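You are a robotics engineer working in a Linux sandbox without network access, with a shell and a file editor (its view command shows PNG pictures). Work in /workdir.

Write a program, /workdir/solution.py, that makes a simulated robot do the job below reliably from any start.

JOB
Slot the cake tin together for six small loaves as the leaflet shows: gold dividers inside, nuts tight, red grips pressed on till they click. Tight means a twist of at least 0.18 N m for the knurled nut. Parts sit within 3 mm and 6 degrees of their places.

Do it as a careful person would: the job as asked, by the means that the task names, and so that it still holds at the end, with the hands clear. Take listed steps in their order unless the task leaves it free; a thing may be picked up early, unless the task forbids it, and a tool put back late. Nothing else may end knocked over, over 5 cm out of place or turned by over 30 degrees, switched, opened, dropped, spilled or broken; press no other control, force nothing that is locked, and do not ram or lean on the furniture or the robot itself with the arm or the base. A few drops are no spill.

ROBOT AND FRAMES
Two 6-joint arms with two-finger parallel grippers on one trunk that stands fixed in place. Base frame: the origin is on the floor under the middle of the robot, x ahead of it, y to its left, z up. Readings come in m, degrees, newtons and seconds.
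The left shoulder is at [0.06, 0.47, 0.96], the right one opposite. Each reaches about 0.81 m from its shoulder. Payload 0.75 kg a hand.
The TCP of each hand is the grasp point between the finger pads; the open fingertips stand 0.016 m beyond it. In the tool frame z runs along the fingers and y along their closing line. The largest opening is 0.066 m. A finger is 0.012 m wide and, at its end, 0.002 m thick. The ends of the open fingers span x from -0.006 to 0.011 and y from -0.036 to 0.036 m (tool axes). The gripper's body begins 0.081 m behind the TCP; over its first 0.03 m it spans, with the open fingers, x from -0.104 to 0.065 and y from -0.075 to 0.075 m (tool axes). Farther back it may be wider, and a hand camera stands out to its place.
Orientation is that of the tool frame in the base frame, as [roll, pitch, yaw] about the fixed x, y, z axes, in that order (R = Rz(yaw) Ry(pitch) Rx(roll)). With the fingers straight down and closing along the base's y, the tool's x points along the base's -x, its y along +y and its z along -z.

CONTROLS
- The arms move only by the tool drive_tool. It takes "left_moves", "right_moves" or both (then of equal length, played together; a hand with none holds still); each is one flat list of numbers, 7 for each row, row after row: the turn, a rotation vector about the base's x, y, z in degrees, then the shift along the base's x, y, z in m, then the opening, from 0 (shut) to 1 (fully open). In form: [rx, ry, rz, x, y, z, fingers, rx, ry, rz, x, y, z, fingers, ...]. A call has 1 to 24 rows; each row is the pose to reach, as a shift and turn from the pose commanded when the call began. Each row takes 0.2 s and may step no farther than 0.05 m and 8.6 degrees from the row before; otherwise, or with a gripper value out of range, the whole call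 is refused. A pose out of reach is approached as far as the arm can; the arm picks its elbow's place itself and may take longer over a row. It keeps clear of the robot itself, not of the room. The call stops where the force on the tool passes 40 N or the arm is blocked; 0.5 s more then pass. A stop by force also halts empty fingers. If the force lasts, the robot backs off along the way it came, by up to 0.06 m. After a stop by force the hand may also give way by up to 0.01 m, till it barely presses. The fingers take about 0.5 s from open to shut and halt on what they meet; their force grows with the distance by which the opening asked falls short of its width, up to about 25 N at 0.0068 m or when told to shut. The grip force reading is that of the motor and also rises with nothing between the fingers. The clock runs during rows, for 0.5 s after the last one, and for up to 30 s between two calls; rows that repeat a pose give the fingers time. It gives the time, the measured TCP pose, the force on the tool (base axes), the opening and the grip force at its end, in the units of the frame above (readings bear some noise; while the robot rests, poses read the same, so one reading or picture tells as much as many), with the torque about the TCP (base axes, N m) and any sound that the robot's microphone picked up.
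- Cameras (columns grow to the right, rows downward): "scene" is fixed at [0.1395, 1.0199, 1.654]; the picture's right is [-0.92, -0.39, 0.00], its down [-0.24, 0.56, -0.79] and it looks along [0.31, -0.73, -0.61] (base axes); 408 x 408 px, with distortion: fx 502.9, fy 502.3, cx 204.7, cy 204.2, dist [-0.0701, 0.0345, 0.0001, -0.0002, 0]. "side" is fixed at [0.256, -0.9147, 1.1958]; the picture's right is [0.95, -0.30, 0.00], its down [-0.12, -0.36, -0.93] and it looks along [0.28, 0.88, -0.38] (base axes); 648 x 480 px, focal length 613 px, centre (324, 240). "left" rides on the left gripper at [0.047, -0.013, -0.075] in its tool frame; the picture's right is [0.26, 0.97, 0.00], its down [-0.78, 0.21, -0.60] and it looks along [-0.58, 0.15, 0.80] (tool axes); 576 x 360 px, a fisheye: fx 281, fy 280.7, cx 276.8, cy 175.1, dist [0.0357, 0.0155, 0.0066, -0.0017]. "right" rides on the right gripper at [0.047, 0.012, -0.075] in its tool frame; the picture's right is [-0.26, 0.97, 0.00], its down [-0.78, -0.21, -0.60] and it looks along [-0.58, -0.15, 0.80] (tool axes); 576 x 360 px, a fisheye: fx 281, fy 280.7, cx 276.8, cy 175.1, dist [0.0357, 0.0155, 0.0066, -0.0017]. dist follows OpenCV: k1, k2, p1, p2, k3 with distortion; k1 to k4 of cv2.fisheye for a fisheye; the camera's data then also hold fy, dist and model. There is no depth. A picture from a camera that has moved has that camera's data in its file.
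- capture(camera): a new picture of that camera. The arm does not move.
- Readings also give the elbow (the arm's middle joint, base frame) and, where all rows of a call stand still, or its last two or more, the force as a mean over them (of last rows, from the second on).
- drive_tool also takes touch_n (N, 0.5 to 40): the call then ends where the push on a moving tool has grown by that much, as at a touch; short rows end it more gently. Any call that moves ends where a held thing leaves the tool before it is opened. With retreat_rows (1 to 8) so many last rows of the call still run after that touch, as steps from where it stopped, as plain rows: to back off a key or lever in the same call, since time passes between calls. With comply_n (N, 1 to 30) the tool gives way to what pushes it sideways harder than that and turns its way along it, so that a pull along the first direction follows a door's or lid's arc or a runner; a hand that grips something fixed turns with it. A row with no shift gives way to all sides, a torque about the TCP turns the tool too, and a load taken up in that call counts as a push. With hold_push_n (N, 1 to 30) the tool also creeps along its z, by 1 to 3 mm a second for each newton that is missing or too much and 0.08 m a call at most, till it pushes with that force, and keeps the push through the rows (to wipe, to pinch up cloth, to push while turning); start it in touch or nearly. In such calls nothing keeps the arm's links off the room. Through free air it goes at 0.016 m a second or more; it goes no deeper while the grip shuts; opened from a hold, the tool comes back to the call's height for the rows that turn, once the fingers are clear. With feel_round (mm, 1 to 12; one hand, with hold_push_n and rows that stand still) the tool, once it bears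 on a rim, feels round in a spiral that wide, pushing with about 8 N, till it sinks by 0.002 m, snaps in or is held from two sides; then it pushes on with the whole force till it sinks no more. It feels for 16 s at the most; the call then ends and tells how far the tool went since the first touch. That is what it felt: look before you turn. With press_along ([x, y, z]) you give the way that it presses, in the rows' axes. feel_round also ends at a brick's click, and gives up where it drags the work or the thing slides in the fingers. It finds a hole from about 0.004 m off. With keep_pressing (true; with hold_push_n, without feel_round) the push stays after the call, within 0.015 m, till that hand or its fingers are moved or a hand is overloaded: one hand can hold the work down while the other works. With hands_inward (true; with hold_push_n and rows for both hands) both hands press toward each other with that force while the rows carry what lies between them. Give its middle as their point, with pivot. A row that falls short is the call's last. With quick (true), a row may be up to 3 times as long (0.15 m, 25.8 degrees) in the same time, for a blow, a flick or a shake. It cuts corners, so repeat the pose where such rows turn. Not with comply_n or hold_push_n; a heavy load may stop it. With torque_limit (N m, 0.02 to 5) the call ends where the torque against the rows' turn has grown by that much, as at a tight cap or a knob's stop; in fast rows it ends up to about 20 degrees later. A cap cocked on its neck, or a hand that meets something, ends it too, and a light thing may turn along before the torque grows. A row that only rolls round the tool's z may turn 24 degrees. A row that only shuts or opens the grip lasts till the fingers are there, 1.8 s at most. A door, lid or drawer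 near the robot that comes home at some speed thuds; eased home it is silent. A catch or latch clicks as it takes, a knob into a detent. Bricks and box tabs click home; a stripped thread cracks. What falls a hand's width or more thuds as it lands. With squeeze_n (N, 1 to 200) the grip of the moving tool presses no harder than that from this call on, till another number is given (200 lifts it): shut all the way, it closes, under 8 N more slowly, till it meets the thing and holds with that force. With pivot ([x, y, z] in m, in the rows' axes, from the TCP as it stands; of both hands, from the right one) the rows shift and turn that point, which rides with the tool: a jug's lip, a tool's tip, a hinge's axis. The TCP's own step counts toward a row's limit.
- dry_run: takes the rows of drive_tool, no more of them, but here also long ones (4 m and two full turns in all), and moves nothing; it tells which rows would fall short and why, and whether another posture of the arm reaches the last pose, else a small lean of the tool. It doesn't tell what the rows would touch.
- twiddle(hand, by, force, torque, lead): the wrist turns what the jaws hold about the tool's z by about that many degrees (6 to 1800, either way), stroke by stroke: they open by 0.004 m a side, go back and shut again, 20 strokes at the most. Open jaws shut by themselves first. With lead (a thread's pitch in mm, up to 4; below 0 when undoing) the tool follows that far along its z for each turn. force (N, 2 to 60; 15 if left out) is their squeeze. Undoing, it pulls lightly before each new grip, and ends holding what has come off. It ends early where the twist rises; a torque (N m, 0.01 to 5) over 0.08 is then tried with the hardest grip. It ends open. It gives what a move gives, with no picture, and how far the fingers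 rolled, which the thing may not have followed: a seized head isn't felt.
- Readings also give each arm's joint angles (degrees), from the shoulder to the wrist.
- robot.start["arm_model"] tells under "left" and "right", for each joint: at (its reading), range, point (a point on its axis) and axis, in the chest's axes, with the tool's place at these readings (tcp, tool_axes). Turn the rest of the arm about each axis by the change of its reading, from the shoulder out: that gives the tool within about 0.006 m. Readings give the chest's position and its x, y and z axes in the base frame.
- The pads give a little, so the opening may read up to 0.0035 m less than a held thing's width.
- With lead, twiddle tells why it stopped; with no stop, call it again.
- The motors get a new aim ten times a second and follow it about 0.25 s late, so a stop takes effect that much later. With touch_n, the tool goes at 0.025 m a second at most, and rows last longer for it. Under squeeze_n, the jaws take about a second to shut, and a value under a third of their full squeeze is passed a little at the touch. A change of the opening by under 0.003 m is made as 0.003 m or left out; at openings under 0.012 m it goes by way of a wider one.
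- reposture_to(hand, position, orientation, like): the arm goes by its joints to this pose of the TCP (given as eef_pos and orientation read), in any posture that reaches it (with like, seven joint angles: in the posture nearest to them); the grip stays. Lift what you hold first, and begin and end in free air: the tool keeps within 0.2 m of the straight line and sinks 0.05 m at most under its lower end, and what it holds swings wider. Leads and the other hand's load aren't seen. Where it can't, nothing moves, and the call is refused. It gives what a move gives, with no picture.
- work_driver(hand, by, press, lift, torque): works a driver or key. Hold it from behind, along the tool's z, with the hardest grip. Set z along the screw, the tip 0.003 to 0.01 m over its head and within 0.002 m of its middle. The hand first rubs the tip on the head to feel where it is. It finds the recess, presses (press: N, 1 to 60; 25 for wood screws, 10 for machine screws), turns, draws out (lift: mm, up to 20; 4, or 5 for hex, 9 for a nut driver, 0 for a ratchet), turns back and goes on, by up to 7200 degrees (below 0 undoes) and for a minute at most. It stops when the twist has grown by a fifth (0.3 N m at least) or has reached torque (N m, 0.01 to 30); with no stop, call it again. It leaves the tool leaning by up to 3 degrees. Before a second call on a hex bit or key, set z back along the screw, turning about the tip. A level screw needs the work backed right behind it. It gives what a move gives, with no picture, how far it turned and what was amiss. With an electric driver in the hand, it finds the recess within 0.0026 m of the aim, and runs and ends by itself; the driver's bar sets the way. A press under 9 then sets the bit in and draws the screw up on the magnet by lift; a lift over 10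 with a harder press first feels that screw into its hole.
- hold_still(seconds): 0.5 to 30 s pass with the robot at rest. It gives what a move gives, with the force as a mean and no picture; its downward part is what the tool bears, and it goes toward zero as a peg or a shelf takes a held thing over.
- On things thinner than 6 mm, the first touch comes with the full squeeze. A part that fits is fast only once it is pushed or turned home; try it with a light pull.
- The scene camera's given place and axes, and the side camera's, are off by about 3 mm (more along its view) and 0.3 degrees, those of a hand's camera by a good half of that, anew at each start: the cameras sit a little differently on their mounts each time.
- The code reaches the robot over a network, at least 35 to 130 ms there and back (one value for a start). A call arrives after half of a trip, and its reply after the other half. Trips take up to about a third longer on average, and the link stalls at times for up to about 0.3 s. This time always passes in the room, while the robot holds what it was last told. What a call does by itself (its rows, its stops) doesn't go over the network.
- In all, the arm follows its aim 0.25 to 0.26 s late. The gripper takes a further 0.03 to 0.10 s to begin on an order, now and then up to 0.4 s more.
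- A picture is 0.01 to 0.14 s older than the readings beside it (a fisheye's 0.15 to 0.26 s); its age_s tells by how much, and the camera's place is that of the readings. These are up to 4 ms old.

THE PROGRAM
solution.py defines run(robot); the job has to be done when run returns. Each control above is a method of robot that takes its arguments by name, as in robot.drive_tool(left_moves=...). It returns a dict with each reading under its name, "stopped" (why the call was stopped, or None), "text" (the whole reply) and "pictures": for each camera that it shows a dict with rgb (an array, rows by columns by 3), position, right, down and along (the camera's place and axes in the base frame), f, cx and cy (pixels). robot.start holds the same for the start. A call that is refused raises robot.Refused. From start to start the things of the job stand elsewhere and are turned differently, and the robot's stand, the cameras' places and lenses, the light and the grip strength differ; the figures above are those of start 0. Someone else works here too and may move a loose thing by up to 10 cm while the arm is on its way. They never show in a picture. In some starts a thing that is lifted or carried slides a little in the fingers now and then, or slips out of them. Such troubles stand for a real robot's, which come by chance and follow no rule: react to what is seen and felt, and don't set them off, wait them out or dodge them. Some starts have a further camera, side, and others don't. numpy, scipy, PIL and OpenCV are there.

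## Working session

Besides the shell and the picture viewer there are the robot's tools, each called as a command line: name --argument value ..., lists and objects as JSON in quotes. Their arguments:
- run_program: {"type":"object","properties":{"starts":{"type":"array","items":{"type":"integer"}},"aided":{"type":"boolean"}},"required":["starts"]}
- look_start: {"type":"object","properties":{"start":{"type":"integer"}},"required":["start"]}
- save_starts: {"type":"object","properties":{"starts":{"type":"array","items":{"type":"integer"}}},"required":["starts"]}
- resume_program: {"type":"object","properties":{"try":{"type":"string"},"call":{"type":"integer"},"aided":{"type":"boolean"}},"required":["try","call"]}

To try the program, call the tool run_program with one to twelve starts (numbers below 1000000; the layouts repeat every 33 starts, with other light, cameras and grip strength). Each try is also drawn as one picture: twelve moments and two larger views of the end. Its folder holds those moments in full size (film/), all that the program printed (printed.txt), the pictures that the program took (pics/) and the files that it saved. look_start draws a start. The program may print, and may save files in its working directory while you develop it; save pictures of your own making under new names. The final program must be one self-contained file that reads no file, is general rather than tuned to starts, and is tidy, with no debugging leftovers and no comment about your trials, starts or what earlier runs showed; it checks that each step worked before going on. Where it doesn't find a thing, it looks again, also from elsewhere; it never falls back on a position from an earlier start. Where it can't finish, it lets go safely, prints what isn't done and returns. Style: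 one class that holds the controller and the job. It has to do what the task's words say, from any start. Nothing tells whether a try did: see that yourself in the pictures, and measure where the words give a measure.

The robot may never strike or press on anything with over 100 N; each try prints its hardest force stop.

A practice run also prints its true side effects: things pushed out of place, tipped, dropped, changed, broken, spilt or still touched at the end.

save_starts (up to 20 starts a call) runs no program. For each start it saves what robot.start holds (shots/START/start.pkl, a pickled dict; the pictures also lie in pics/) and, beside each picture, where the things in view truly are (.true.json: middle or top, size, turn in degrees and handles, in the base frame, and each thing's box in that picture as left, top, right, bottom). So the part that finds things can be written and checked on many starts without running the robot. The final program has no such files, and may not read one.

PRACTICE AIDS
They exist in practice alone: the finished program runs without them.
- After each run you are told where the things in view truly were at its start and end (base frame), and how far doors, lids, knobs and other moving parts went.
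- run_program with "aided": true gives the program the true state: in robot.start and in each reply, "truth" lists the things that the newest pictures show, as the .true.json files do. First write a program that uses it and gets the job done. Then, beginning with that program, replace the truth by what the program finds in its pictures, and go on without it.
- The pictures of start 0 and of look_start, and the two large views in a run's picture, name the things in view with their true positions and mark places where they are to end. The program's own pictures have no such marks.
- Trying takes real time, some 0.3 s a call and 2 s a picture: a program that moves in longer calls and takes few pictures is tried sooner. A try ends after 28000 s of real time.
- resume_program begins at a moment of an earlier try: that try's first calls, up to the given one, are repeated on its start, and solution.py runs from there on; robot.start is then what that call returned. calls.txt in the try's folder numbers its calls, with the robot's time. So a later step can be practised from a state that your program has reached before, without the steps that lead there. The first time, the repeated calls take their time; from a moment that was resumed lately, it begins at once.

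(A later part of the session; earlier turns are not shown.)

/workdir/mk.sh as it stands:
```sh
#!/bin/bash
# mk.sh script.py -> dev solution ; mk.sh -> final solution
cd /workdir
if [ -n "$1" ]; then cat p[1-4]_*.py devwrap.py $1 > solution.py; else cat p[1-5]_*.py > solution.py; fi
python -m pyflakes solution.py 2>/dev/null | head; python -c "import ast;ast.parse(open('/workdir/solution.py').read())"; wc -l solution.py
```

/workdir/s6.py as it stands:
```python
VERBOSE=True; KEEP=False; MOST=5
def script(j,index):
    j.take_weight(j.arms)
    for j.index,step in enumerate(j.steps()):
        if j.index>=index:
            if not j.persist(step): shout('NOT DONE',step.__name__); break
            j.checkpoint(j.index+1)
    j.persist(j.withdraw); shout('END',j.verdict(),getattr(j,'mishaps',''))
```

resume_program --try "051_start37" --call 527 --aided true

```text
start 37: the program ran to its end; ended at 1661 s after 680 calls; force stops 0; side effects: none; picture: runs/060_start37/film.png
truly, at the start (base frame, m): tin floor plate middle [0.375, 0.034, 0.782], turned 91.0 degrees; side wall middle [0.465, 0.33, 0.783], turned -90.0 degrees; side wall middle [0.575, 0.33, 0.783], turned -90.0 degrees; middle divider middle [0.52, 0.33, 0.783], turned -90.0 degrees; end wall middle [0.458, -0.177, 0.783], turned -1.0 degrees; end wall middle [0.456, -0.297, 0.783], turned -1.0 degrees; cross divider middle [0.457, -0.237, 0.783], turned -1.0 degrees; cross divider middle [0.455, -0.357, 0.783], turned -1.0 degrees; knurled nut middle [0.279, 0.471, 0.752], turned 124.0 degrees; knurled nut middle [0.395, 0.489, 0.747], turned 69.0 degrees; knurled nut middle [0.325, 0.297, 0.755], turned -90.0 degrees; knurled nut middle [0.325, 0.231, 0.755],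 turned -90.0 degrees; tin grip middle [0.422, 0.394, 0.756], turned -117.0 degrees; tin grip middle [0.388, 0.263, 0.756], turned -105.0 degrees; small wall stand middle [0.445, 0.33, 0.754], turned -90.0 degrees; large wall stand middle [0.456, -0.267, 0.754], turned -91.0 degrees
truly, at the end (base frame, m): tin floor plate middle [0.381, 0.04, 0.782], turned -13.0 degrees; side wall middle [0.401, 0.128, 0.779], turned 167.0 degrees; side wall middle [0.358, -0.047, 0.779], turned 166.0 degrees; middle divider middle [0.379, 0.041, 0.779], turned 167.0 degrees; end wall middle [0.292, 0.061, 0.779], turned -104.0 degrees; end wall middle [0.467, 0.02, 0.779], turned -104.0 degrees; cross divider middle [0.35, 0.048, 0.779], turned -104.0 degrees; cross divider middle [0.409, 0.033, 0.779], turned -104.0 degrees; knurled nut middle [0.263, -0.033, 0.821], turned 176.0 degrees; knurled nut middle [0.308, 0.159, 0.821], turned 26.0 degrees; knurled nut middle [0.5, 0.113, 0.821], turned 151.0 degrees; knurled nut middle [0.454, -0.078, 0.821], turned -147.0 degrees; tin grip middle [0.358, -0.047, 0.812], turned -13.0 degrees; tin grip middle [0.401, 0.128, 0.812], turned -14.0 degrees; small wall stand middle [0.444, 0.337, 0.754], turned -90.0 degrees; large wall stand middle [0.455, -0.295, 0.754], turned -89.0 degrees
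END wall 2.2 2.2 1.1 1.5 2.1 1.2 1.8 | nut 0.5 0.5 1.4 1.4 | grip 2.3 1.4 | tilt 0 | s 9 | l 28 []
```

```bash
cd /workdir; d=$(ls -t runs | head -1); cut -c1-200 runs/$d/log.txt | grep -v "^   look"
```

```text
 667s #531  offset -4.0 grid [-3.5  0.3  0.2] max 3.9
 703s #560  offset -3.2 grid [-3.1  0.1  0.2] max 3.9
 715s #574  offset -3.0 grid [-2.9 -0.2  0.3] max 3.3
 717s #577  offset -2.7 grid [-2.5 -0.2  0.2] max 3.1
 719s #580  offset -1.9 grid [-2.  -0.4  0.2] max 3.0
 722s #583  offset -1.8 grid [-2.6 -0.1  0.2] max 3.2
 724s #586  offset -1.6 grid [-2.1 -0.5  0.2] max 2.9
 726s #589  offset -1.6 grid [-2.  -0.6  0.2] max 2.9
 728s #592  offset -1.7 grid [-2.  -0.6  0.2] max 2.8
 732s #597  offset -1.0 grid [-2.  -0.8  0.2] max 2.7
 772s #624    18:-10/-7 -156:4/0 -73:10/1 -27:3/-19S -22:30/30 -20:32/27 | z 0.4 twist 0.24 walk [ 2.   3.2 -0.1] gap 24.0
 776s #630 nut True ['166@821', '-', '-', '-'] [ 2.4 -2.4  0. ] y0.4 t0 grid [-2.4 -0.5  0.2] max 3.0
== checkpoint 6 call 631 t=778
 778s #633  offset -1.7 grid [-2.4 -0.5  0.2] max 3.0
 821s #670   lower left 6.0 [ 0.6 -0.4] Fz 11.5
 828s #675   started False [5.6 1. ] gap 5.0 up 10.4 n836
 842s #686   lower left 7.8 [ 2.  -0.3] Fz 14.2
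 854s #699   lower left 6.9 [ 0.7 -0.6] Fz 11.0
 866s #712   lower left 7.9 [ 1.2 -2.2] Fz 16.4
 880s #726   lower left 4.3 [-0.1 -1.1] Fz 10.6
 886s #731   started True [ 0.2 -0.1] gap 1.0 up 0.4 n827
 979s #773    5.6 4.8 4.0 3.1 2.2 -156:6/3 -72:8/3 10:16/9 17:13/5 101:16/7 161:20/14 | z 0.5 twist 0.06 walk [-1.9 -0.4 -0.6] gap 24.0
 991s #782    -156:3/-3 -153:3/-10S -148:38/25 -145:30/28 | z 0.5 twist 0.24 walk [0.2 0.4 0.1] gap 24.0
 996s #788 nut True ['166@821', '-', '-', '223@821'] [ 1.3 -2.4  0. ] y0.2 t0 grid [-2.   0.3  0.2] max 2.5
== checkpoint 6 call 789 t=998
1061s #814 turned [385.   23.5] -11 off [4.8 2.6] -2.8 [ 0.8 -2.8  0. ] y0.4 t0 ['165@821', '-', '-', '223@821']
1113s #853   lower left 2.7 [0.5 0.7] Fz 18.2
1120s #858   started True [0.4 0.5] gap 0.1 up -0.7 n827
   [stop] 1168s row 6 (right hand): the held thing left the tool; the commanded 
1207s #899    5.4 4.5 3.7 2.7 2.4 -156:8/1 -72:3/3 11:0/3 95:-1/3 163:0/7 | z 0.6 twist 0.02 walk [-2.5  1.7 -0.2] gap 24.0
1231s #913    -156:5/6 -72:6/1 11:6/8 74:3/-21S 78:36/30 81:37/39 | z 0.0 twist 0.29 walk [-0.4 -0.6  0. ] gap 24.0
1236s #919 nut True ['164@821', '39@821', '-', '223@821'] [ 1.3 -2.4  0. ] y0.0 t0 grid [-1.8  0.   0.2] max 2.4
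== checkpoint 6 call 920 t=1238
1238s #920 move nut [279.1 469.9 752.1] [ 3.1 -3.1 -0.9] y-41.0 t29
1260s #934   lower left 0.9 [1.2 0. ] Fz 2.0
1264s #939  moved True [(array([349. , 346.7, 755. ]), '[ 1.  -2.3 -0. ] y63.0 t0')]
1307s #973   lower left 2.4 [1.3 0.5] Fz 10.7
1314s #978   started True [2.  2.2] gap 0.3 up -0.4 n827
1408s #1024    5.6 4.8 3.9 3.2 2.3 -156:5/5 -72:3/5 10:6/2 95:6/3 162:0/6S | z 0.6 twist 0.02 walk [-0.5 -0.  -0.9] gap 24.0
1416s #1029    -156:-4/-12 | z 0.5 twist 0.00 walk [0.  0.2 0. ] gap 24.3
1421s #1034    -156:-1/-10 | z 0.5 twist 0.00 walk [-0.1  0.3  0.1] gap 24.3
1434s #1046    -156:0/-4 -153:1/-14S -147:24/8 -135:3/-31S -130:40/36 -129:51/48 | z 0.4 twist 0.35 walk [ 0.5  1.  -0.1] gap 24.0
1438s #1052 nut True ['164@821', '39@821', '189@821', '226@821'] [ 1.2 -2.3  0. ] y-0.1 t0 grid [-2.  -0.2  0.2] max 2.8
== checkpoint 6 call 1053 t=1440
== checkpoint 7 call 1053 t=1440
1440s #1053 move grip [422.1 398.9 756. ] [ 1.1 -2.1  0. ] y0.0 t90
1477s #1070   lower left -0.9 [1.1 0.5] Fz 3.9
1483s #1075  moved True [(array([391.7, 353.1, 759.3]), '[ 0.7 -2.9  0.3] y0.4 t0')]
1515s #1090  held [ 1.1 -2.4 -0.5] y-0.2 t0 | plate [ 1.6 -2.2  0. ] y-0.1 t0 | pad [-0.3 -0.4 -0.2 -0.1  1.5 -0. ]
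1522s #1098  held [ 1.3 -2.8 -0.2] y0.3 t1 | plate [ 1.8 -2.3  0. ] y-0.1 t0 | pad [-0.1 -0.5 -0.7 -0.2  1.6 -0.3]
1531s #1107   lower left 1.3 [-2.   0.4] Fz 5.1
   [sound] 1536s #1112 snap
1537s #1113  press True steps 5 sank 1.3 lean 9
1540s #1117 grip grid [-1.6  0.1  0.2] max 2.3
== checkpoint 7 call 1118 t=1542
1542s #1118 move grip [389.6 268.3 755.8] [ 1.6 -1.7 -0.2] y0.3 t90
1578s #1133   lower left -0.2 [-0.1 -0.5] Fz 1.9
1584s #1138  moved True [(array([391.5, 230.6, 759.1]), '[ 1.5 -2.4  0.1] y-0.1 t0')]
1612s #1158  held [ 1.5 -3.  -0.6] y0.8 t0 | plate [ 2.  -2.3  0. ] y-0.5 t0 | pad [-0.8 -0.7 -0.7 -0.3  3.  -0.6]
1623s #1172  held [ 1.1 -3.1  0.7] y1.4 t3 | plate [ 2.  -2.4  0. ] y-0.5 t0 | pad [-0.5 -0.7 -1.2 -0.2  3.6 -1.2]
1635s #1183   lower left 0.8 [ 0.8 -0.6] Fz 8.6
   [sound] 1642s #1190 snap
1642s #1191  press True steps 7 sank 0.3 lean 4
1645s #1195 grip grid [-1.7  0.2  0.2] max 2.2
== checkpoint 7 call 1196 t=1647
== checkpoint 8 call 1196 t=1647
1654s #1199 stand [-2.6  8.3] [ 0.1 -1.3  0. ] y0.4 t0
1658s #1202 stand [ -1.  -27.8] [ 0.9 -3.5  0. ] y89.6 t0
== checkpoint 9 call 1203 t=1659
END wall 2.2 2.2 1.1 1.5 2.1 1.2 1.8 | nut 0.5 0.5 1.4 1.4 | grip 2.3 1.4 | tilt 0 | s 9 | l 28 []
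end calls 1207 t 1661.2
```

```bash
cd /workdir && ./mk.sh && head -30 solution.py && rm -rf bak10 && mkdir bak10 && cp p[1-5]_*.py devwrap.py bak10/
```

```text
2757 solution.py
"""Slots the cake tin together: walls, dividers, nuts and grips."""
import time
from itertools import product
from types import SimpleNamespace as Record

import cv2
import numpy as np
from scipy.linalg import block_diag
from scipy.ndimage import maximum_filter, maximum_filter1d, uniform_filter1d
from scipy.spatial import ConvexHull
from scipy.spatial.distance import cdist
from scipy.spatial.transform import Rotation

MM = 0.001
DEG = np.pi / 180
X, Y, Z = np.eye(3)


# ---------------------------------------------------------------- geometry

def turn(vector):
    """Rotation matrix of a rotation vector."""
    return cv2.Rodrigues(np.asarray(vector, float))[0]


def turn_of(matrix):
    """Rotation vector of a rotation matrix or a pose."""
    return Rotation.from_matrix(matrix[:3, :3]).as_rotvec()
```

run_program --starts '[72,73]'

```text
start 72: the program ran to its end; ended at 1555 s after 1067 calls; force stops 0; side effects: none; picture: runs/061_start72/film.png
truly, at the start (base frame, m): tin floor plate middle [0.565, 0.022, 0.782], turned -89.0 degrees; side wall middle [0.565, 0.33, 0.783], turned -90.0 degrees; side wall middle [0.675, 0.33, 0.783], turned -90.0 degrees; middle divider middle [0.62, 0.33, 0.783], turned -90.0 degrees; end wall middle [0.557, -0.174, 0.783], turned -3.0 degrees; end wall middle [0.55, -0.294, 0.783], turned -3.0 degrees; cross divider middle [0.554, -0.234, 0.783], turned -3.0 degrees; cross divider middle [0.547, -0.354, 0.783], turned -3.0 degrees; knurled nut middle [0.379, 0.448, 0.753], turned -20.0 degrees; knurled nut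 middle [0.387, 0.535, 0.747], turned -171.0 degrees; knurled nut middle [0.533, 0.305, 0.755], turned -73.0 degrees; knurled nut middle [0.449, 0.228, 0.755], turned -82.0 degrees; tin grip middle [0.485, 0.447, 0.756], turned 119.0 degrees; tin grip middle [0.502, 0.256, 0.756], turned 36.0 degrees; small wall stand middle [0.545, 0.33, 0.754], turned -90.0 degrees; large wall stand middle [0.552, -0.264, 0.754], turned -93.0 degrees
truly, at the end (base frame, m): tin floor plate middle [0.45, 0.049, 0.782], turned 168.0 degrees; side wall middle [0.469, 0.137, 0.779], turned 168.0 degrees; side wall middle [0.432, -0.04, 0.779], turned 168.0 degrees; middle divider middle [0.45, 0.048, 0.779], turned 168.0 degrees; end wall middle [0.362, 0.067, 0.779], turned -102.0 degrees; end wall middle [0.539, 0.03, 0.779], turned -102.0 degrees; cross divider middle [0.42, 0.054, 0.779], turned -102.0 degrees; cross divider middle [0.48, 0.042, 0.779], turned -102.0 degrees; knurled nut middle [0.527, -0.068, 0.821], turned -114.0 degrees; knurled nut middle [0.334, -0.028, 0.821], turned -130.0 degrees; knurled nut middle [0.567, 0.125, 0.821], turned -14.0 degrees; knurled nut middle [0.374, 0.165, 0.821], turned -20.0 degrees; tin grip middle [0.432, -0.04, 0.812], turned -11.0 degrees; tin grip middle [0.469, 0.137, 0.812], turned -12.0 degrees; small wall stand middle [0.51, 0.333, 0.754], turned -90.0 degrees; large wall stand middle [0.551, -0.303, 0.754], turned -92.0 degrees

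start 73: the program ran to its end; ended at 1536 s after 1032 calls; force stops 0; side effects: none; picture: runs/061_start73/film.png
truly, at the start (base frame, m): tin floor plate middle [0.441, -0.068, 0.782], turned 7.0 degrees; side wall middle [0.515, 0.23, 0.783], turned -90.0 degrees; side wall middle [0.625, 0.23, 0.783], turned -90.0 degrees; middle divider middle [0.57, 0.23, 0.783], turned -90.0 degrees; end wall middle [0.487, -0.283, 0.783], turned -4.0 degrees; end wall middle [0.478, -0.402, 0.783], turned -4.0 degrees; cross divider middle [0.482, -0.343, 0.783], turned -4.0 degrees; cross divider middle [0.474, -0.462, 0.783], turned -4.0 degrees; knurled nut middle [0.326, 0.314, 0.752], turned 159.0 degrees; knurled nut middle [0.501, 0.403, 0.747], turned 85.0 degrees; knurled nut middle [0.392, 0.189, 0.755], turned -95.0 degrees; knurled nut middle [0.456, 0.126, 0.755], turned 3.0 degrees; tin grip middle [0.345, 0.377, 0.752], turned 2.0 degrees; tin grip middle [0.429, 0.184, 0.756], turned -90.0 degrees; small wall stand middle [0.495, 0.23, 0.754], turned -90.0 degrees
truly, at the end (base frame, m): tin floor plate middle [0.399, -0.073, 0.782], turned 119.0 degrees; side wall middle [0.477, -0.028, 0.779], turned 119.0 degrees; side wall middle [0.32, -0.117, 0.779], turned 119.0 degrees; middle divider middle [0.399, -0.072, 0.779], turned 119.0 degrees; end wall middle [0.354, 0.006, 0.779], turned -150.0 degrees; end wall middle [0.443, -0.151, 0.779], turned -151.0 degrees; cross divider middle [0.384, -0.047, 0.779], turned -150.0 degrees; cross divider middle [0.413, -0.099, 0.779], turned -150.0 degrees; knurled nut middle [0.265, -0.035, 0.821], turned -136.0 degrees; knurled nut middle [0.533, -0.11, 0.821], turned -26.0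 degrees; knurled nut middle [0.362, -0.207, 0.821], turned 91.0 degrees; knurled nut middle [0.437, 0.061, 0.821], turned 43.0 degrees; tin grip middle [0.477, -0.028, 0.812], turned 119.0 degrees; tin grip middle [0.32, -0.117, 0.812], turned 119.0 degrees; large wall stand middle [0.478, -0.409, 0.754], turned -93.0 degrees; small wall stand middle [0.495, 0.23, 0.754], turned -90.0 degrees
```

```bash
cd /workdir; ls runs/061_start72; cat runs/061_start7*/printed.txt; cp solution.py final_061.py; ./mk.sh s6.py; du -sh runs; df -h /workdir | tail -1
```

```text
calls.txt
film
film.png
pics
printed.txt
solution.py
2928 solution.py
3.6G	runs
/dev/vda        252G  5.2G   76G   7% /
```

View /workdir/runs/061_start73/film.png

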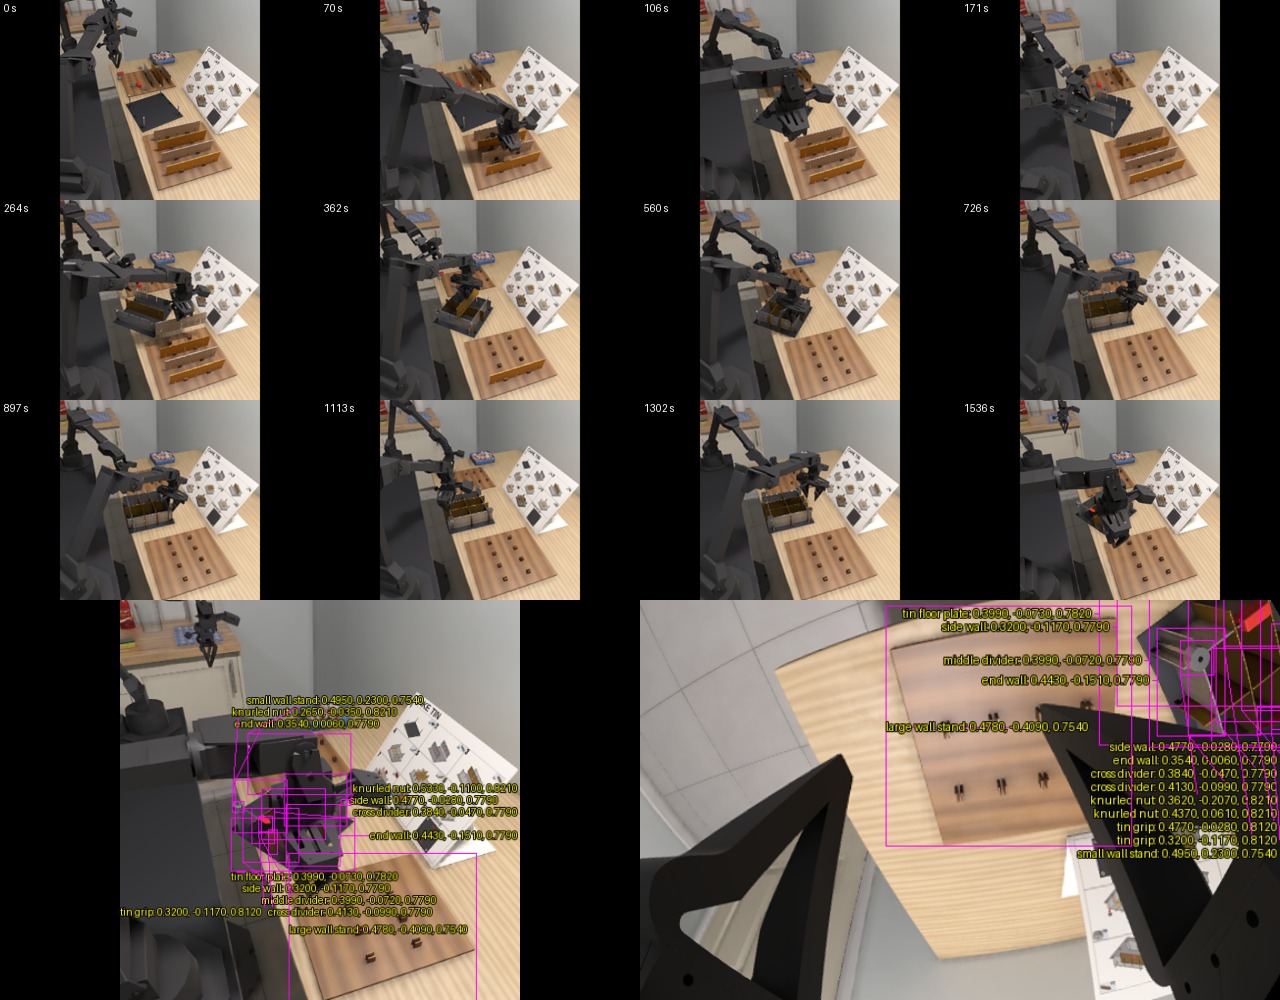

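run_program --starts '[43,47,49,55,58,64,77,81,84,86]' --aided true

```text
start 43: the program ran to its end; ended at 1989 s after 1517 calls; force stops 4, the hardest at 40 N; side effects: none; picture: runs/062_start43/film.png
truly, at the start (base frame, m): tin floor plate middle [0.523, 0.029, 0.782], turned -83.0 degrees; side wall middle [0.565, 0.33, 0.783], turned -90.0 degrees; side wall middle [0.675, 0.33, 0.783], turned -90.0 degrees; middle divider middle [0.62, 0.33, 0.783], turned -90.0 degrees; end wall middle [0.534, -0.176, 0.783], turned -3.0 degrees; end wall middle [0.527, -0.296, 0.783], turned -3.0 degrees; cross divider middle [0.53, -0.236, 0.783], turned -3.0 degrees; cross divider middle [0.524, -0.356, 0.783], turned -3.0 degrees; knurled nut middle [0.498, 0.401, 0.755], turned 109.0 degrees; knurled nut middle [0.486, 0.353, 0.755], turned 13.0 degrees; knurled nut middle [0.441, 0.287, 0.755], turned 79.0 degrees; knurled nut middle [0.375, 0.206, 0.752], turned -127.0 degrees; tin grip middle [0.386, 0.494, 0.748], turned 33.0 degrees; tin grip middle [0.388, 0.293, 0.756], turned -43.0 degrees; small wall stand middle [0.545, 0.33, 0.754], turned -90.0 degrees
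truly, at the end (base frame, m): tin floor plate middle [0.451, 0.066, 0.782], turned 91.0 degrees; side wall middle [0.541, 0.072, 0.779], turned 91.0 degrees; side wall middle [0.361, 0.065, 0.779], turned 90.0 degrees; middle divider middle [0.451, 0.068, 0.779], turned 91.0 degrees; end wall middle [0.45, 0.159, 0.779], turned -178.0 degrees; end wall middle [0.452, -0.021, 0.779], turned -178.0 degrees; cross divider middle [0.451, 0.098, 0.779], turned -178.0 degrees; cross divider middle [0.452, 0.038, 0.779], turned -178.0 degrees; knurled nut middle [0.352, 0.164, 0.821], turned 158.0 degrees; knurled nut middle [0.549, 0.166, 0.821], turned -14.0 degrees; knurled nut middle [0.551, -0.031, 0.821], turned 83.0 degrees; knurled nut middle [0.354, -0.033, 0.821], turned 49.0 degrees; tin grip middle [0.54, 0.072, 0.812], turned 91.0 degrees; tin grip middle [0.361, 0.065, 0.812], turned -89.0 degrees; small wall stand middle [0.51, 0.345, 0.754], turned -93.0 degrees; large wall stand middle [0.528, -0.307, 0.754], turned -92.0 degrees
END wall 0.7 2.0 4.4 3.1 2.1 2.1 3.1 | nut 0.9 1.2 2.0 1.8 | grip 1.1 4.5 | tilt 1 | s 41 | l 41 ["981:can't get hold of a nut on its stu", "1826:a grip doesn't click", "1882:a grip doesn't click", "1936:a grip doesn't click"]

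start 47: the program ran to its end; ended at 1439 s after 981 calls; force stops 0; side effects: none; picture: runs/062_start47/film.png
truly, at the start (base frame, m): tin floor plate middle [0.455, -0.038, 0.782], turned -86.0 degrees; side wall middle [0.465, 0.28, 0.783], turned -90.0 degrees; side wall middle [0.575, 0.28, 0.783], turned -90.0 degrees; middle divider middle [0.52, 0.28, 0.783], turned -90.0 degrees; end wall middle [0.447, -0.232, 0.783], turned 1.0 degrees; end wall middle [0.449, -0.352, 0.783], turned 1.0 degrees; cross divider middle [0.448, -0.292, 0.783], turned 1.0 degrees; cross divider middle [0.451, -0.412, 0.783], turned 1.0 degrees; knurled nut middle [0.412, 0.393, 0.755], turned 3.0 degrees; knurled nut middle [0.467, 0.465, 0.747], turned 143.0 degrees; knurled nut middle [0.301, 0.215, 0.755], turned 176.0 degrees; knurled nut middle [0.28, 0.155, 0.754], turned 50.0 degrees; tin grip middle [0.347, 0.492, 0.748], turned 87.0 degrees; tin grip middle [0.393, 0.225, 0.759], turned -90.0 degrees; small wall stand middle [0.445, 0.28, 0.754], turned -90.0 degrees; large wall stand middle [0.449, -0.322, 0.754], turned -89.0 degrees
truly, at the end (base frame, m): tin floor plate middle [0.393, -0.011, 0.782], turned 90.0 degrees; side wall middle [0.482, -0.012, 0.779], turned 90.0 degrees; side wall middle [0.302, -0.011, 0.779], turned 89.0 degrees; middle divider middle [0.393, -0.012, 0.779], turned 89.0 degrees; end wall middle [0.394, 0.079, 0.779], turned 179.0 degrees; end wall middle [0.392, -0.102, 0.779], turned 179.0 degrees; cross divider middle [0.393, 0.018, 0.779], turned 179.0 degrees; cross divider middle [0.392, -0.042, 0.779], turned 179.0 degrees; knurled nut middle [0.491, -0.11, 0.821], turned 164.0 degrees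; knurled nut middle [0.294, -0.109, 0.821], turned -31.0 degrees; knurled nut middle [0.492, 0.087, 0.821], turned -137.0 degrees; knurled nut middle [0.295, 0.088, 0.821], turned 64.0 degrees; tin grip middle [0.482, -0.012, 0.812], turned 89.0 degrees; tin grip middle [0.302, -0.011, 0.812], turned -91.0 degrees; large wall stand middle [0.449, -0.343, 0.754], turned -88.0 degrees; small wall stand middle [0.445, 0.28, 0.754], turned -90.0 degrees
END wall 1.5 1.0 1.0 0.2 1.1 1.2 1.0 | nut 1.3 1.3 1.3 1.3 | grip 1.8 1.3 | tilt 1 | s 2 | l 21

start 49: the program ran to its end; ended at 1416 s after 985 calls; force stops 0; side effects: none; picture: runs/062_start49/film.png
truly, at the start (base frame, m): tin floor plate middle [0.544, 0.035, 0.782], turned -97.0 degrees; side wall middle [0.565, 0.33, 0.783], turned -90.0 degrees; side wall middle [0.675, 0.33, 0.783], turned -90.0 degrees; middle divider middle [0.62, 0.33, 0.783], turned -90.0 degrees; end wall middle [0.549, -0.175, 0.783], turned -2.0 degrees; end wall middle [0.545, -0.295, 0.783], turned -2.0 degrees; cross divider middle [0.547, -0.235, 0.783], turned -2.0 degrees; cross divider middle [0.543, -0.355, 0.783], turned -2.0 degrees; knurled nut middle [0.511, 0.353, 0.755], turned -176.0 degrees; knurled nut middle [0.41, 0.513, 0.747], turned 116.0 degrees; knurled nut middle [0.425, 0.297, 0.755], turned -90.0 degrees; knurled nut middle [0.38, 0.237, 0.754], turned 138.0 degrees; tin grip middle [0.366, 0.382, 0.748], turned -111.0 degrees; tin grip middle [0.493, 0.275, 0.759], turned -90.0 degrees; small wall stand middle [0.545, 0.33, 0.754], turned -90.0 degrees; large wall stand middle [0.546, -0.265, 0.754], turned -92.0 degrees
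truly, at the end (base frame, m): tin floor plate middle [0.446, 0.048, 0.782], turned 166.0 degrees; side wall middle [0.468, 0.135, 0.779], turned 166.0 degrees; side wall middle [0.424, -0.039, 0.779], turned 166.0 degrees; middle divider middle [0.446, 0.048, 0.779], turned 166.0 degrees; end wall middle [0.358, 0.07, 0.779], turned -104.0 degrees; end wall middle [0.534, 0.026, 0.779], turned -104.0 degrees; cross divider middle [0.417, 0.055, 0.779], turned -104.0 degrees; cross divider middle [0.475, 0.04, 0.779], turned -104.0 degrees; knurled nut middle [0.374, 0.167, 0.821], turned -126.0 degrees; knurled nut middle [0.326, -0.024, 0.821], turned 147.0 degrees; knurled nut middle [0.565, 0.12, 0.821], turned -13.0 degrees; knurled nut middle [0.518, -0.071, 0.821], turned 49.0 degrees; tin grip middle [0.468, 0.135, 0.812], turned -14.0 degrees; tin grip middle [0.424, -0.039, 0.812], turned -13.0 degrees; small wall stand middle [0.507, 0.33, 0.754], turned -89.0 degrees; large wall stand middle [0.545, -0.3, 0.754], turned -91.0 degrees
END wall 0.5 0.2 0.5 0.8 0.3 0.8 0.8 | nut 1.0 1.0 0.4 1.0 | grip 1.0 1.0 | tilt 0 | s 40 | l 35

start 55: the program ran to its end; ended at 1804 s after 1271 calls; force stops 0; side effects: none; picture: runs/062_start55/film.png
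truly, at the start (base frame, m): tin floor plate middle [0.568, -0.126, 0.782], turned -89.0 degrees; side wall middle [0.565, 0.18, 0.783], turned -90.0 degrees; side wall middle [0.675, 0.18, 0.783], turned -90.0 degrees; middle divider middle [0.62, 0.18, 0.783], turned -90.0 degrees; end wall middle [0.54, -0.326, 0.783], turned 4.0 degrees; end wall middle [0.548, -0.446, 0.783], turned 4.0 degrees; cross divider middle [0.544, -0.386, 0.783], turned 4.0 degrees; cross divider middle [0.552, -0.506, 0.783], turned 4.0 degrees; knurled nut middle [0.412, 0.343, 0.747], turned -62.0 degrees; knurled nut middle [0.428, 0.249, 0.755], turned -130.0 degrees; knurled nut middle [0.425, 0.147, 0.755], turned -90.0 degrees; knurled nut middle [0.447, 0.035, 0.752], turned 18.0 degrees; tin grip middle [0.51, 0.296, 0.756], turned 53.0 degrees; tin grip middle [0.513, 0.146, 0.756], turned 25.0 degrees; small wall stand middle [0.545, 0.18, 0.754], turned -90.0 degrees; large wall stand middle [0.546, -0.416, 0.754], turned -86.0 degrees
truly, at the end (base frame, m): tin floor plate middle [0.44, -0.094, 0.782], turned 105.0 degrees; side wall middle [0.527, -0.071, 0.779], turned 105.0 degrees; side wall middle [0.353, -0.116, 0.779], turned 105.0 degrees; middle divider middle [0.44, -0.094, 0.779], turned 105.0 degrees; end wall middle [0.418, -0.007, 0.779], turned -165.0 degrees; end wall middle [0.463, -0.181, 0.779], turned -165.0 degrees; cross divider middle [0.433, -0.064, 0.779], turned -165.0 degrees; cross divider middle [0.448, -0.122, 0.779], turned -165.0 degrees; knurled nut middle [0.51, 0.027, 0.821], turned -41.0 degrees; knurled nut middle [0.561, -0.164, 0.821], turned 136.0 degrees; knurled nut middle [0.32, -0.024, 0.821], turned 14.0 degrees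; knurled nut middle [0.37, -0.214, 0.821], turned -27.0 degrees; tin grip middle [0.528, -0.071, 0.812], turned -75.0 degrees; tin grip middle [0.353, -0.116, 0.812], turned 105.0 degrees; large wall stand middle [0.548, -0.436, 0.754], turned -85.0 degrees
END wall 0.9 0.2 0.3 0.9 1.2 1.1 0.3 | nut 0.7 0.7 1.1 1.1 | grip 1.2 1.3 | tilt 0 | s 35 | l 20

start 58: the program ran to its end; ended at 1617 s after 1053 calls; force stops 0; side effects: none; picture: runs/062_start58/film.png
truly, at the start (base frame, m): tin floor plate middle [0.531, 0.032, 0.782], turned -98.0 degrees; side wall middle [0.565, 0.33, 0.783], turned -90.0 degrees; side wall middle [0.675, 0.33, 0.783], turned -90.0 degrees; middle divider middle [0.62, 0.33, 0.783], turned -90.0 degrees; end wall middle [0.52, -0.185, 0.783], turned 2.0 degrees; end wall middle [0.525, -0.305, 0.783], turned 2.0 degrees; cross divider middle [0.522, -0.245, 0.783], turned 2.0 degrees; cross divider middle [0.527, -0.365, 0.783], turned 2.0 degrees; knurled nut middle [0.437, 0.534, 0.747], turned -68.0 degrees; knurled nut middle [0.373, 0.426, 0.752], turned 54.0 degrees; knurled nut middle [0.393, 0.296, 0.755], turned 89.0 degrees; knurled nut middle [0.482, 0.222, 0.755], turned -146.0 degrees; tin grip middle [0.541, 0.483, 0.753], turned 70.0 degrees; tin grip middle [0.538, 0.294, 0.756], turned 98.0 degrees; small wall stand middle [0.545, 0.33, 0.754], turned -90.0 degrees
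truly, at the end (base frame, m): tin floor plate middle [0.445, 0.057, 0.782], turned 87.0 degrees; side wall middle [0.534, 0.051, 0.779], turned 87.0 degrees; side wall middle [0.355, 0.061, 0.779], turned 87.0 degrees; middle divider middle [0.445, 0.056, 0.779], turned 87.0 degrees; end wall middle [0.449, 0.146, 0.779], turned 177.0 degrees; end wall middle [0.44, -0.034, 0.779], turned 177.0 degrees; cross divider middle [0.446, 0.086, 0.779], turned 177.0 degrees; cross divider middle [0.443, 0.027, 0.779], turned 177.0 degrees; knurled nut middle [0.352, 0.16, 0.821], turned -14.0 degrees; knurled nut middle [0.342, -0.037, 0.821], turned -103.0 degrees; knurled nut middle [0.549, 0.15, 0.821], turned 63.0 degrees; knurled nut middle [0.538, -0.047, 0.821], turned -117.0 degrees; tin grip middle [0.534, 0.051, 0.812], turned 87.0 degrees; tin grip middle [0.355, 0.061, 0.812], turned -93.0 degrees; small wall stand middle [0.508, 0.338, 0.754], turned -90.0 degrees; large wall stand middle [0.523, -0.291, 0.754], turned -87.0 degrees
END wall 0.8 1.0 1.5 1.2 1.1 0.5 1.2 | nut 0.7 0.7 1.3 1.2 | grip 1.2 1.8 | tilt 0 | s 40 | l 15

start 64: the program ran to its end; ended at 1718 s after 1185 calls; force stops 0; side effects: none; picture: runs/062_start64/film.png
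truly, at the start (base frame, m): tin floor plate middle [0.382, -0.068, 0.782], turned 172.0 degrees; side wall middle [0.465, 0.23, 0.783], turned -90.0 degrees; side wall middle [0.575, 0.23, 0.783], turned -90.0 degrees; middle divider middle [0.52, 0.23, 0.783], turned -90.0 degrees; end wall middle [0.435, -0.269, 0.783], turned 0.0 degrees; end wall middle [0.435, -0.389, 0.783], turned 0.0 degrees; cross divider middle [0.435, -0.329, 0.783], turned 0.0 degrees; cross divider middle [0.435, -0.449, 0.783], turned 0.0 degrees; knurled nut middle [0.302, 0.342, 0.755], turned -117.0 degrees; knurled nut middle [0.324, 0.444, 0.747], turned 153.0 degrees; knurled nut middle [0.325, 0.197, 0.755], turned -90.0 degrees; knurled nut middle [0.276, 0.124, 0.752], turned 3.0 degrees; tin grip middle [0.455, 0.386, 0.752], turned -35.0 degrees; tin grip middle [0.381, 0.195, 0.756], turned -35.0 degrees; small wall stand middle [0.445, 0.23, 0.754], turned -90.0 degrees; large wall stand middle [0.435, -0.359, 0.754], turned -90.0 degrees
truly, at the end (base frame, m): tin floor plate middle [0.39, -0.064, 0.782], turned -74.0 degrees; side wall middle [0.476, -0.039, 0.779], turned 106.0 degrees; side wall middle [0.303, -0.089, 0.779], turned 106.0 degrees; middle divider middle [0.39, -0.064, 0.779], turned 106.0 degrees; end wall middle [0.364, 0.022, 0.779], turned -164.0 degrees; end wall middle [0.415, -0.151, 0.779], turned -164.0 degrees; cross divider middle [0.381, -0.035, 0.779], turned -164.0 degrees; cross divider middle [0.398, -0.093, 0.779], turned -164.0 degrees; knurled nut middle [0.512, -0.131, 0.821], turned 88.0 degrees; knurled nut middle [0.268, 0.004, 0.821], turned -128.0 degrees; knurled nut middle [0.323, -0.186, 0.821], turned 100.0 degrees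; knurled nut middle [0.457, 0.058, 0.821], turned 30.0 degrees; tin grip middle [0.477, -0.039, 0.812], turned 107.0 degrees; tin grip middle [0.303, -0.089, 0.812], turned -75.0 degrees; large wall stand middle [0.434, -0.397, 0.754], turned -89.0 degrees; small wall stand middle [0.445, 0.23, 0.754], turned -90.0 degrees
END wall 0.5 0.2 0.7 0.7 0.5 0.7 0.9 | nut 1.1 0.9 0.9 0.9 | grip 1.1 1.1 | tilt 0 | s 2 | l 38 ["1367:can't get hold of a nut on its stu"]

start 77: the program ran to its end; ended at 1535 s after 1139 calls; force stops 0; side effects: none; picture: runs/062_start77/film.png
truly, at the start (base frame, m): tin floor plate middle [0.523, 0.042, 0.782], turned -97.0 degrees; side wall middle [0.515, 0.33, 0.783], turned -90.0 degrees; side wall middle [0.625, 0.33, 0.783], turned -90.0 degrees; middle divider middle [0.57, 0.33, 0.783], turned -90.0 degrees; end wall middle [0.486, -0.18, 0.783], turned 1.0 degrees; end wall middle [0.489, -0.3, 0.783], turned 1.0 degrees; cross divider middle [0.488, -0.24, 0.783], turned 1.0 degrees; cross divider middle [0.491, -0.36, 0.783], turned 1.0 degrees; knurled nut middle [0.387, 0.463, 0.755], turned -117.0 degrees; knurled nut middle [0.39, 0.33, 0.755], turned 25.0 degrees; knurled nut middle [0.326, 0.288, 0.752], turned 22.0 degrees; knurled nut middle [0.329, 0.201, 0.753], turned -115.0 degrees; tin grip middle [0.314, 0.414, 0.752], turned -173.0 degrees; tin grip middle [0.464, 0.286, 0.756], turned -133.0 degrees; small wall stand middle [0.495, 0.33, 0.754], turned -90.0 degrees; large wall stand middle [0.488, -0.27, 0.754], turned -89.0 degrees
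truly, at the end (base frame, m): tin floor plate middle [0.393, 0.075, 0.782], turned -176.0 degrees; side wall middle [0.386, 0.164, 0.779], turned -176.0 degrees; side wall middle [0.398, -0.015, 0.779], turned -176.0 degrees; middle divider middle [0.392, 0.075, 0.779], turned -176.0 degrees; end wall middle [0.303, 0.068, 0.779], turned -86.0 degrees; end wall middle [0.482, 0.081, 0.779], turned -87.0 degrees; cross divider middle [0.363, 0.072, 0.779], turned -86.0 degrees; cross divider middle [0.422, 0.076, 0.779], turned -86.0 degrees; knurled nut middle [0.498, -0.017, 0.821], turned 174.0 degrees; knurled nut middle [0.287, 0.166, 0.821], turned 58.0 degrees; knurled nut middle [0.301, -0.03, 0.821], turned 50.0 degrees; knurled nut middle [0.484, 0.18, 0.821], turned -143.0 degrees; tin grip middle [0.398, -0.015, 0.812], turned 4.0 degrees; tin grip middle [0.386, 0.164, 0.812], turned 4.0 degrees; small wall stand middle [0.505, 0.35, 0.754], turned -93.0 degrees; large wall stand middle [0.489, -0.292, 0.754], turned -87.0 degrees
END wall 0.9 1.0 1.4 1.1 1.1 1.4 0.8 | nut 1.4 1.5 0.5 0.5 | grip 1.3 1.6 | tilt 0 | s 23 | l 21 ['769:the nut has slipped out of the fin']

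start 81: the program ran to its end; ended at 1514 s after 1064 calls; force stops 0; side effects: none; picture: runs/062_start81/film.png
truly, at the start (base frame, m): tin floor plate middle [0.548, -0.017, 0.782], turned -83.0 degrees; side wall middle [0.568, 0.27, 0.783], turned -90.0 degrees; side wall middle [0.678, 0.27, 0.783], turned -90.0 degrees; middle divider middle [0.623, 0.27, 0.783], turned -90.0 degrees; end wall middle [0.549, -0.222, 0.783], turned 2.0 degrees; end wall middle [0.553, -0.342, 0.783], turned 2.0 degrees; cross divider middle [0.551, -0.282, 0.783], turned 2.0 degrees; cross divider middle [0.555, -0.402, 0.783], turned 2.0 degrees; knurled nut middle [0.469, 0.434, 0.747], turned -166.0 degrees; knurled nut middle [0.516, 0.439, 0.747], turned 86.0 degrees; knurled nut middle [0.413, 0.217, 0.755], turned 87.0 degrees; knurled nut middle [0.428, 0.172, 0.755], turned -90.0 degrees; tin grip middle [0.514, 0.279, 0.756], turned -79.0 degrees; tin grip middle [0.496, 0.216, 0.759], turned -90.0 degrees; small wall stand middle [0.548, 0.27, 0.754], turned -90.0 degrees; large wall stand middle [0.552, -0.312, 0.754], turned -88.0 degrees
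truly, at the end (base frame, m): tin floor plate middle [0.429, -0.009, 0.782], turned 102.0 degrees; side wall middle [0.516, 0.009, 0.779], turned 102.0 degrees; side wall middle [0.34, -0.028, 0.779], turned 102.0 degrees; middle divider middle [0.429, -0.009, 0.779], turned 102.0 degrees; end wall middle [0.41, 0.079, 0.779], turned -168.0 degrees; end wall middle [0.447, -0.097, 0.779], turned -168.0 degrees; cross divider middle [0.422, 0.021, 0.779], turned -168.0 degrees; cross divider middle [0.435, -0.039, 0.779], turned -168.0 degrees; knurled nut middle [0.312, 0.068, 0.821], turned 5.0 degrees; knurled nut middle [0.505, 0.108, 0.821], turned 140.0 degrees; knurled nut middle [0.546, -0.085, 0.821], turned 11.0 degrees; knurled nut middle [0.353, -0.125, 0.821], turned 135.0 degrees; tin grip middle [0.516, 0.009, 0.812], turned -78.0 degrees; tin grip middle [0.34, -0.028, 0.812], turned -79.0 degrees; large wall stand middle [0.555, -0.351, 0.754], turned -87.0 degrees; small wall stand middle [0.512, 0.286, 0.754], turned -92.0 degrees
END wall 1.2 0.2 1.2 0.9 1.1 0.7 0.3 | nut 1.0 1.0 0.3 1.4 | grip 1.5 1.5 | tilt 1 | s 41 | l 39

start 84: the program ran to its end; ended at 1470 s after 961 calls; force stops 0; side effects: none; picture: runs/062_start84/film.png
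truly, at the start (base frame, m): tin floor plate middle [0.435, -0.059, 0.782], turned -90.0 degrees; side wall middle [0.462, 0.226, 0.783], turned -94.0 degrees; side wall middle [0.572, 0.219, 0.783], turned -94.0 degrees; middle divider middle [0.517, 0.222, 0.783], turned -94.0 degrees; end wall middle [0.451, -0.269, 0.783], turned -1.0 degrees; end wall middle [0.449, -0.389, 0.783], turned -1.0 degrees; cross divider middle [0.45, -0.329, 0.783], turned -1.0 degrees; cross divider middle [0.448, -0.449, 0.783], turned -1.0 degrees; knurled nut middle [0.287, 0.252, 0.755], turned 74.0 degrees; knurled nut middle [0.284, 0.336, 0.754], turned 178.0 degrees; knurled nut middle [0.32, 0.19, 0.755], turned -138.0 degrees; knurled nut middle [0.328, 0.103, 0.755], turned -141.0 degrees; tin grip middle [0.423, 0.274, 0.756], turned 97.0 degrees; tin grip middle [0.385, 0.197, 0.756], turned -64.0 degrees; small wall stand middle [0.442, 0.227, 0.754], turned -94.0 degrees
truly, at the end (base frame, m): tin floor plate middle [0.386, -0.077, 0.782], turned 115.0 degrees; side wall middle [0.468, -0.039, 0.779], turned 115.0 degrees; side wall middle [0.304, -0.115, 0.779], turned 115.0 degrees; middle divider middle [0.386, -0.077, 0.779], turned 115.0 degrees; end wall middle [0.348, 0.005, 0.779], turned -155.0 degrees; end wall middle [0.424, -0.158, 0.779], turned -155.0 degrees; cross divider middle [0.374, -0.05, 0.779], turned -155.0 degrees; cross divider middle [0.399, -0.105, 0.779], turned -155.0 degrees; knurled nut middle [0.338, -0.208, 0.821], turned -24.0 degrees; knurled nut middle [0.434, 0.053, 0.821], turned -145.0 degrees; knurled nut middle [0.516, -0.125, 0.821], turned 111.0 degrees; knurled nut middle [0.255, -0.029, 0.821], turned -5.0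 degrees; tin grip middle [0.304, -0.115, 0.812], turned -65.0 degrees; tin grip middle [0.468, -0.039, 0.812], turned -64.0 degrees; large wall stand middle [0.447, -0.4, 0.754], turned -90.0 degrees; small wall stand middle [0.443, 0.227, 0.754], turned -94.0 degrees
END wall 0.6 0.2 0.6 0.6 0.6 0.9 1.0 | nut 1.5 1.5 0.8 0.8 | grip 1.0 1.0 | tilt 0 | s 2 | l 40

start 86: the program ran to its end; ended at 1647 s after 1151 calls; force stops 0; side effects: none; picture: runs/062_start86/film.png
truly, at the start (base frame, m): tin floor plate middle [0.55, -0.018, 0.782], turned -91.0 degrees; side wall middle [0.567, 0.274, 0.783], turned -88.0 degrees; side wall middle [0.677, 0.277, 0.783], turned -88.0 degrees; middle divider middle [0.622, 0.275, 0.783], turned -88.0 degrees; end wall middle [0.543, -0.23, 0.783], turned -3.0 degrees; end wall middle [0.537, -0.35, 0.783], turned -3.0 degrees; cross divider middle [0.54, -0.29, 0.783], turned -3.0 degrees; cross divider middle [0.535, -0.41, 0.783], turned -3.0 degrees; knurled nut middle [0.459, 0.333, 0.755], turned -3.0 degrees; knurled nut middle [0.379, 0.321, 0.753], turned 113.0 degrees; knurled nut middle [0.428, 0.237, 0.755], turned -88.0 degrees; knurled nut middle [0.423, 0.189, 0.755], turned 8.0 degrees; tin grip middle [0.426, 0.459, 0.748], turned -41.0 degrees; tin grip middle [0.482, 0.222, 0.756], turned 105.0 degrees; small wall stand middle [0.547, 0.273, 0.754], turned -88.0 degrees; large wall stand middle [0.539, -0.32, 0.754], turned -93.0 degrees
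truly, at the end (base frame, m): tin floor plate middle [0.428, -0.006, 0.782], turned 107.0 degrees; side wall middle [0.514, 0.02, 0.779], turned 106.0 degrees; side wall middle [0.342, -0.031, 0.779], turned 107.0 degrees; middle divider middle [0.428, -0.006, 0.779], turned 107.0 degrees; end wall middle [0.403, 0.08, 0.779], turned -164.0 degrees; end wall middle [0.454, -0.092, 0.779], turned -164.0 degrees; cross divider middle [0.42, 0.023, 0.779], turned -163.0 degrees; cross divider middle [0.437, -0.034, 0.779], turned -163.0 degrees; knurled nut middle [0.362, -0.128, 0.821], turned -137.0 degrees; knurled nut middle [0.551, -0.072, 0.821], turned 8.0 degrees; knurled nut middle [0.494, 0.117, 0.821], turned -89.0 degrees; knurled nut middle [0.305, 0.06, 0.821], turned 82.0 degrees; tin grip middle [0.514, 0.02, 0.812], turned 106.0 degrees; tin grip middle [0.342, -0.031, 0.812], turned -74.0 degrees; large wall stand middle [0.538, -0.357, 0.754], turned -92.0 degrees; small wall stand middle [0.519, 0.293, 0.754], turned -91.0 degrees
END wall 0.7 0.2 0.6 0.7 0.6 0.9 0.6 | nut 0.8 0.8 0.8 1.3 | grip 1.1 1.0 | tilt 0 | s 38 | l 36 ["366:a wall doesn't go down into its pl", "425:a wall doesn't go down into its pl"]
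```

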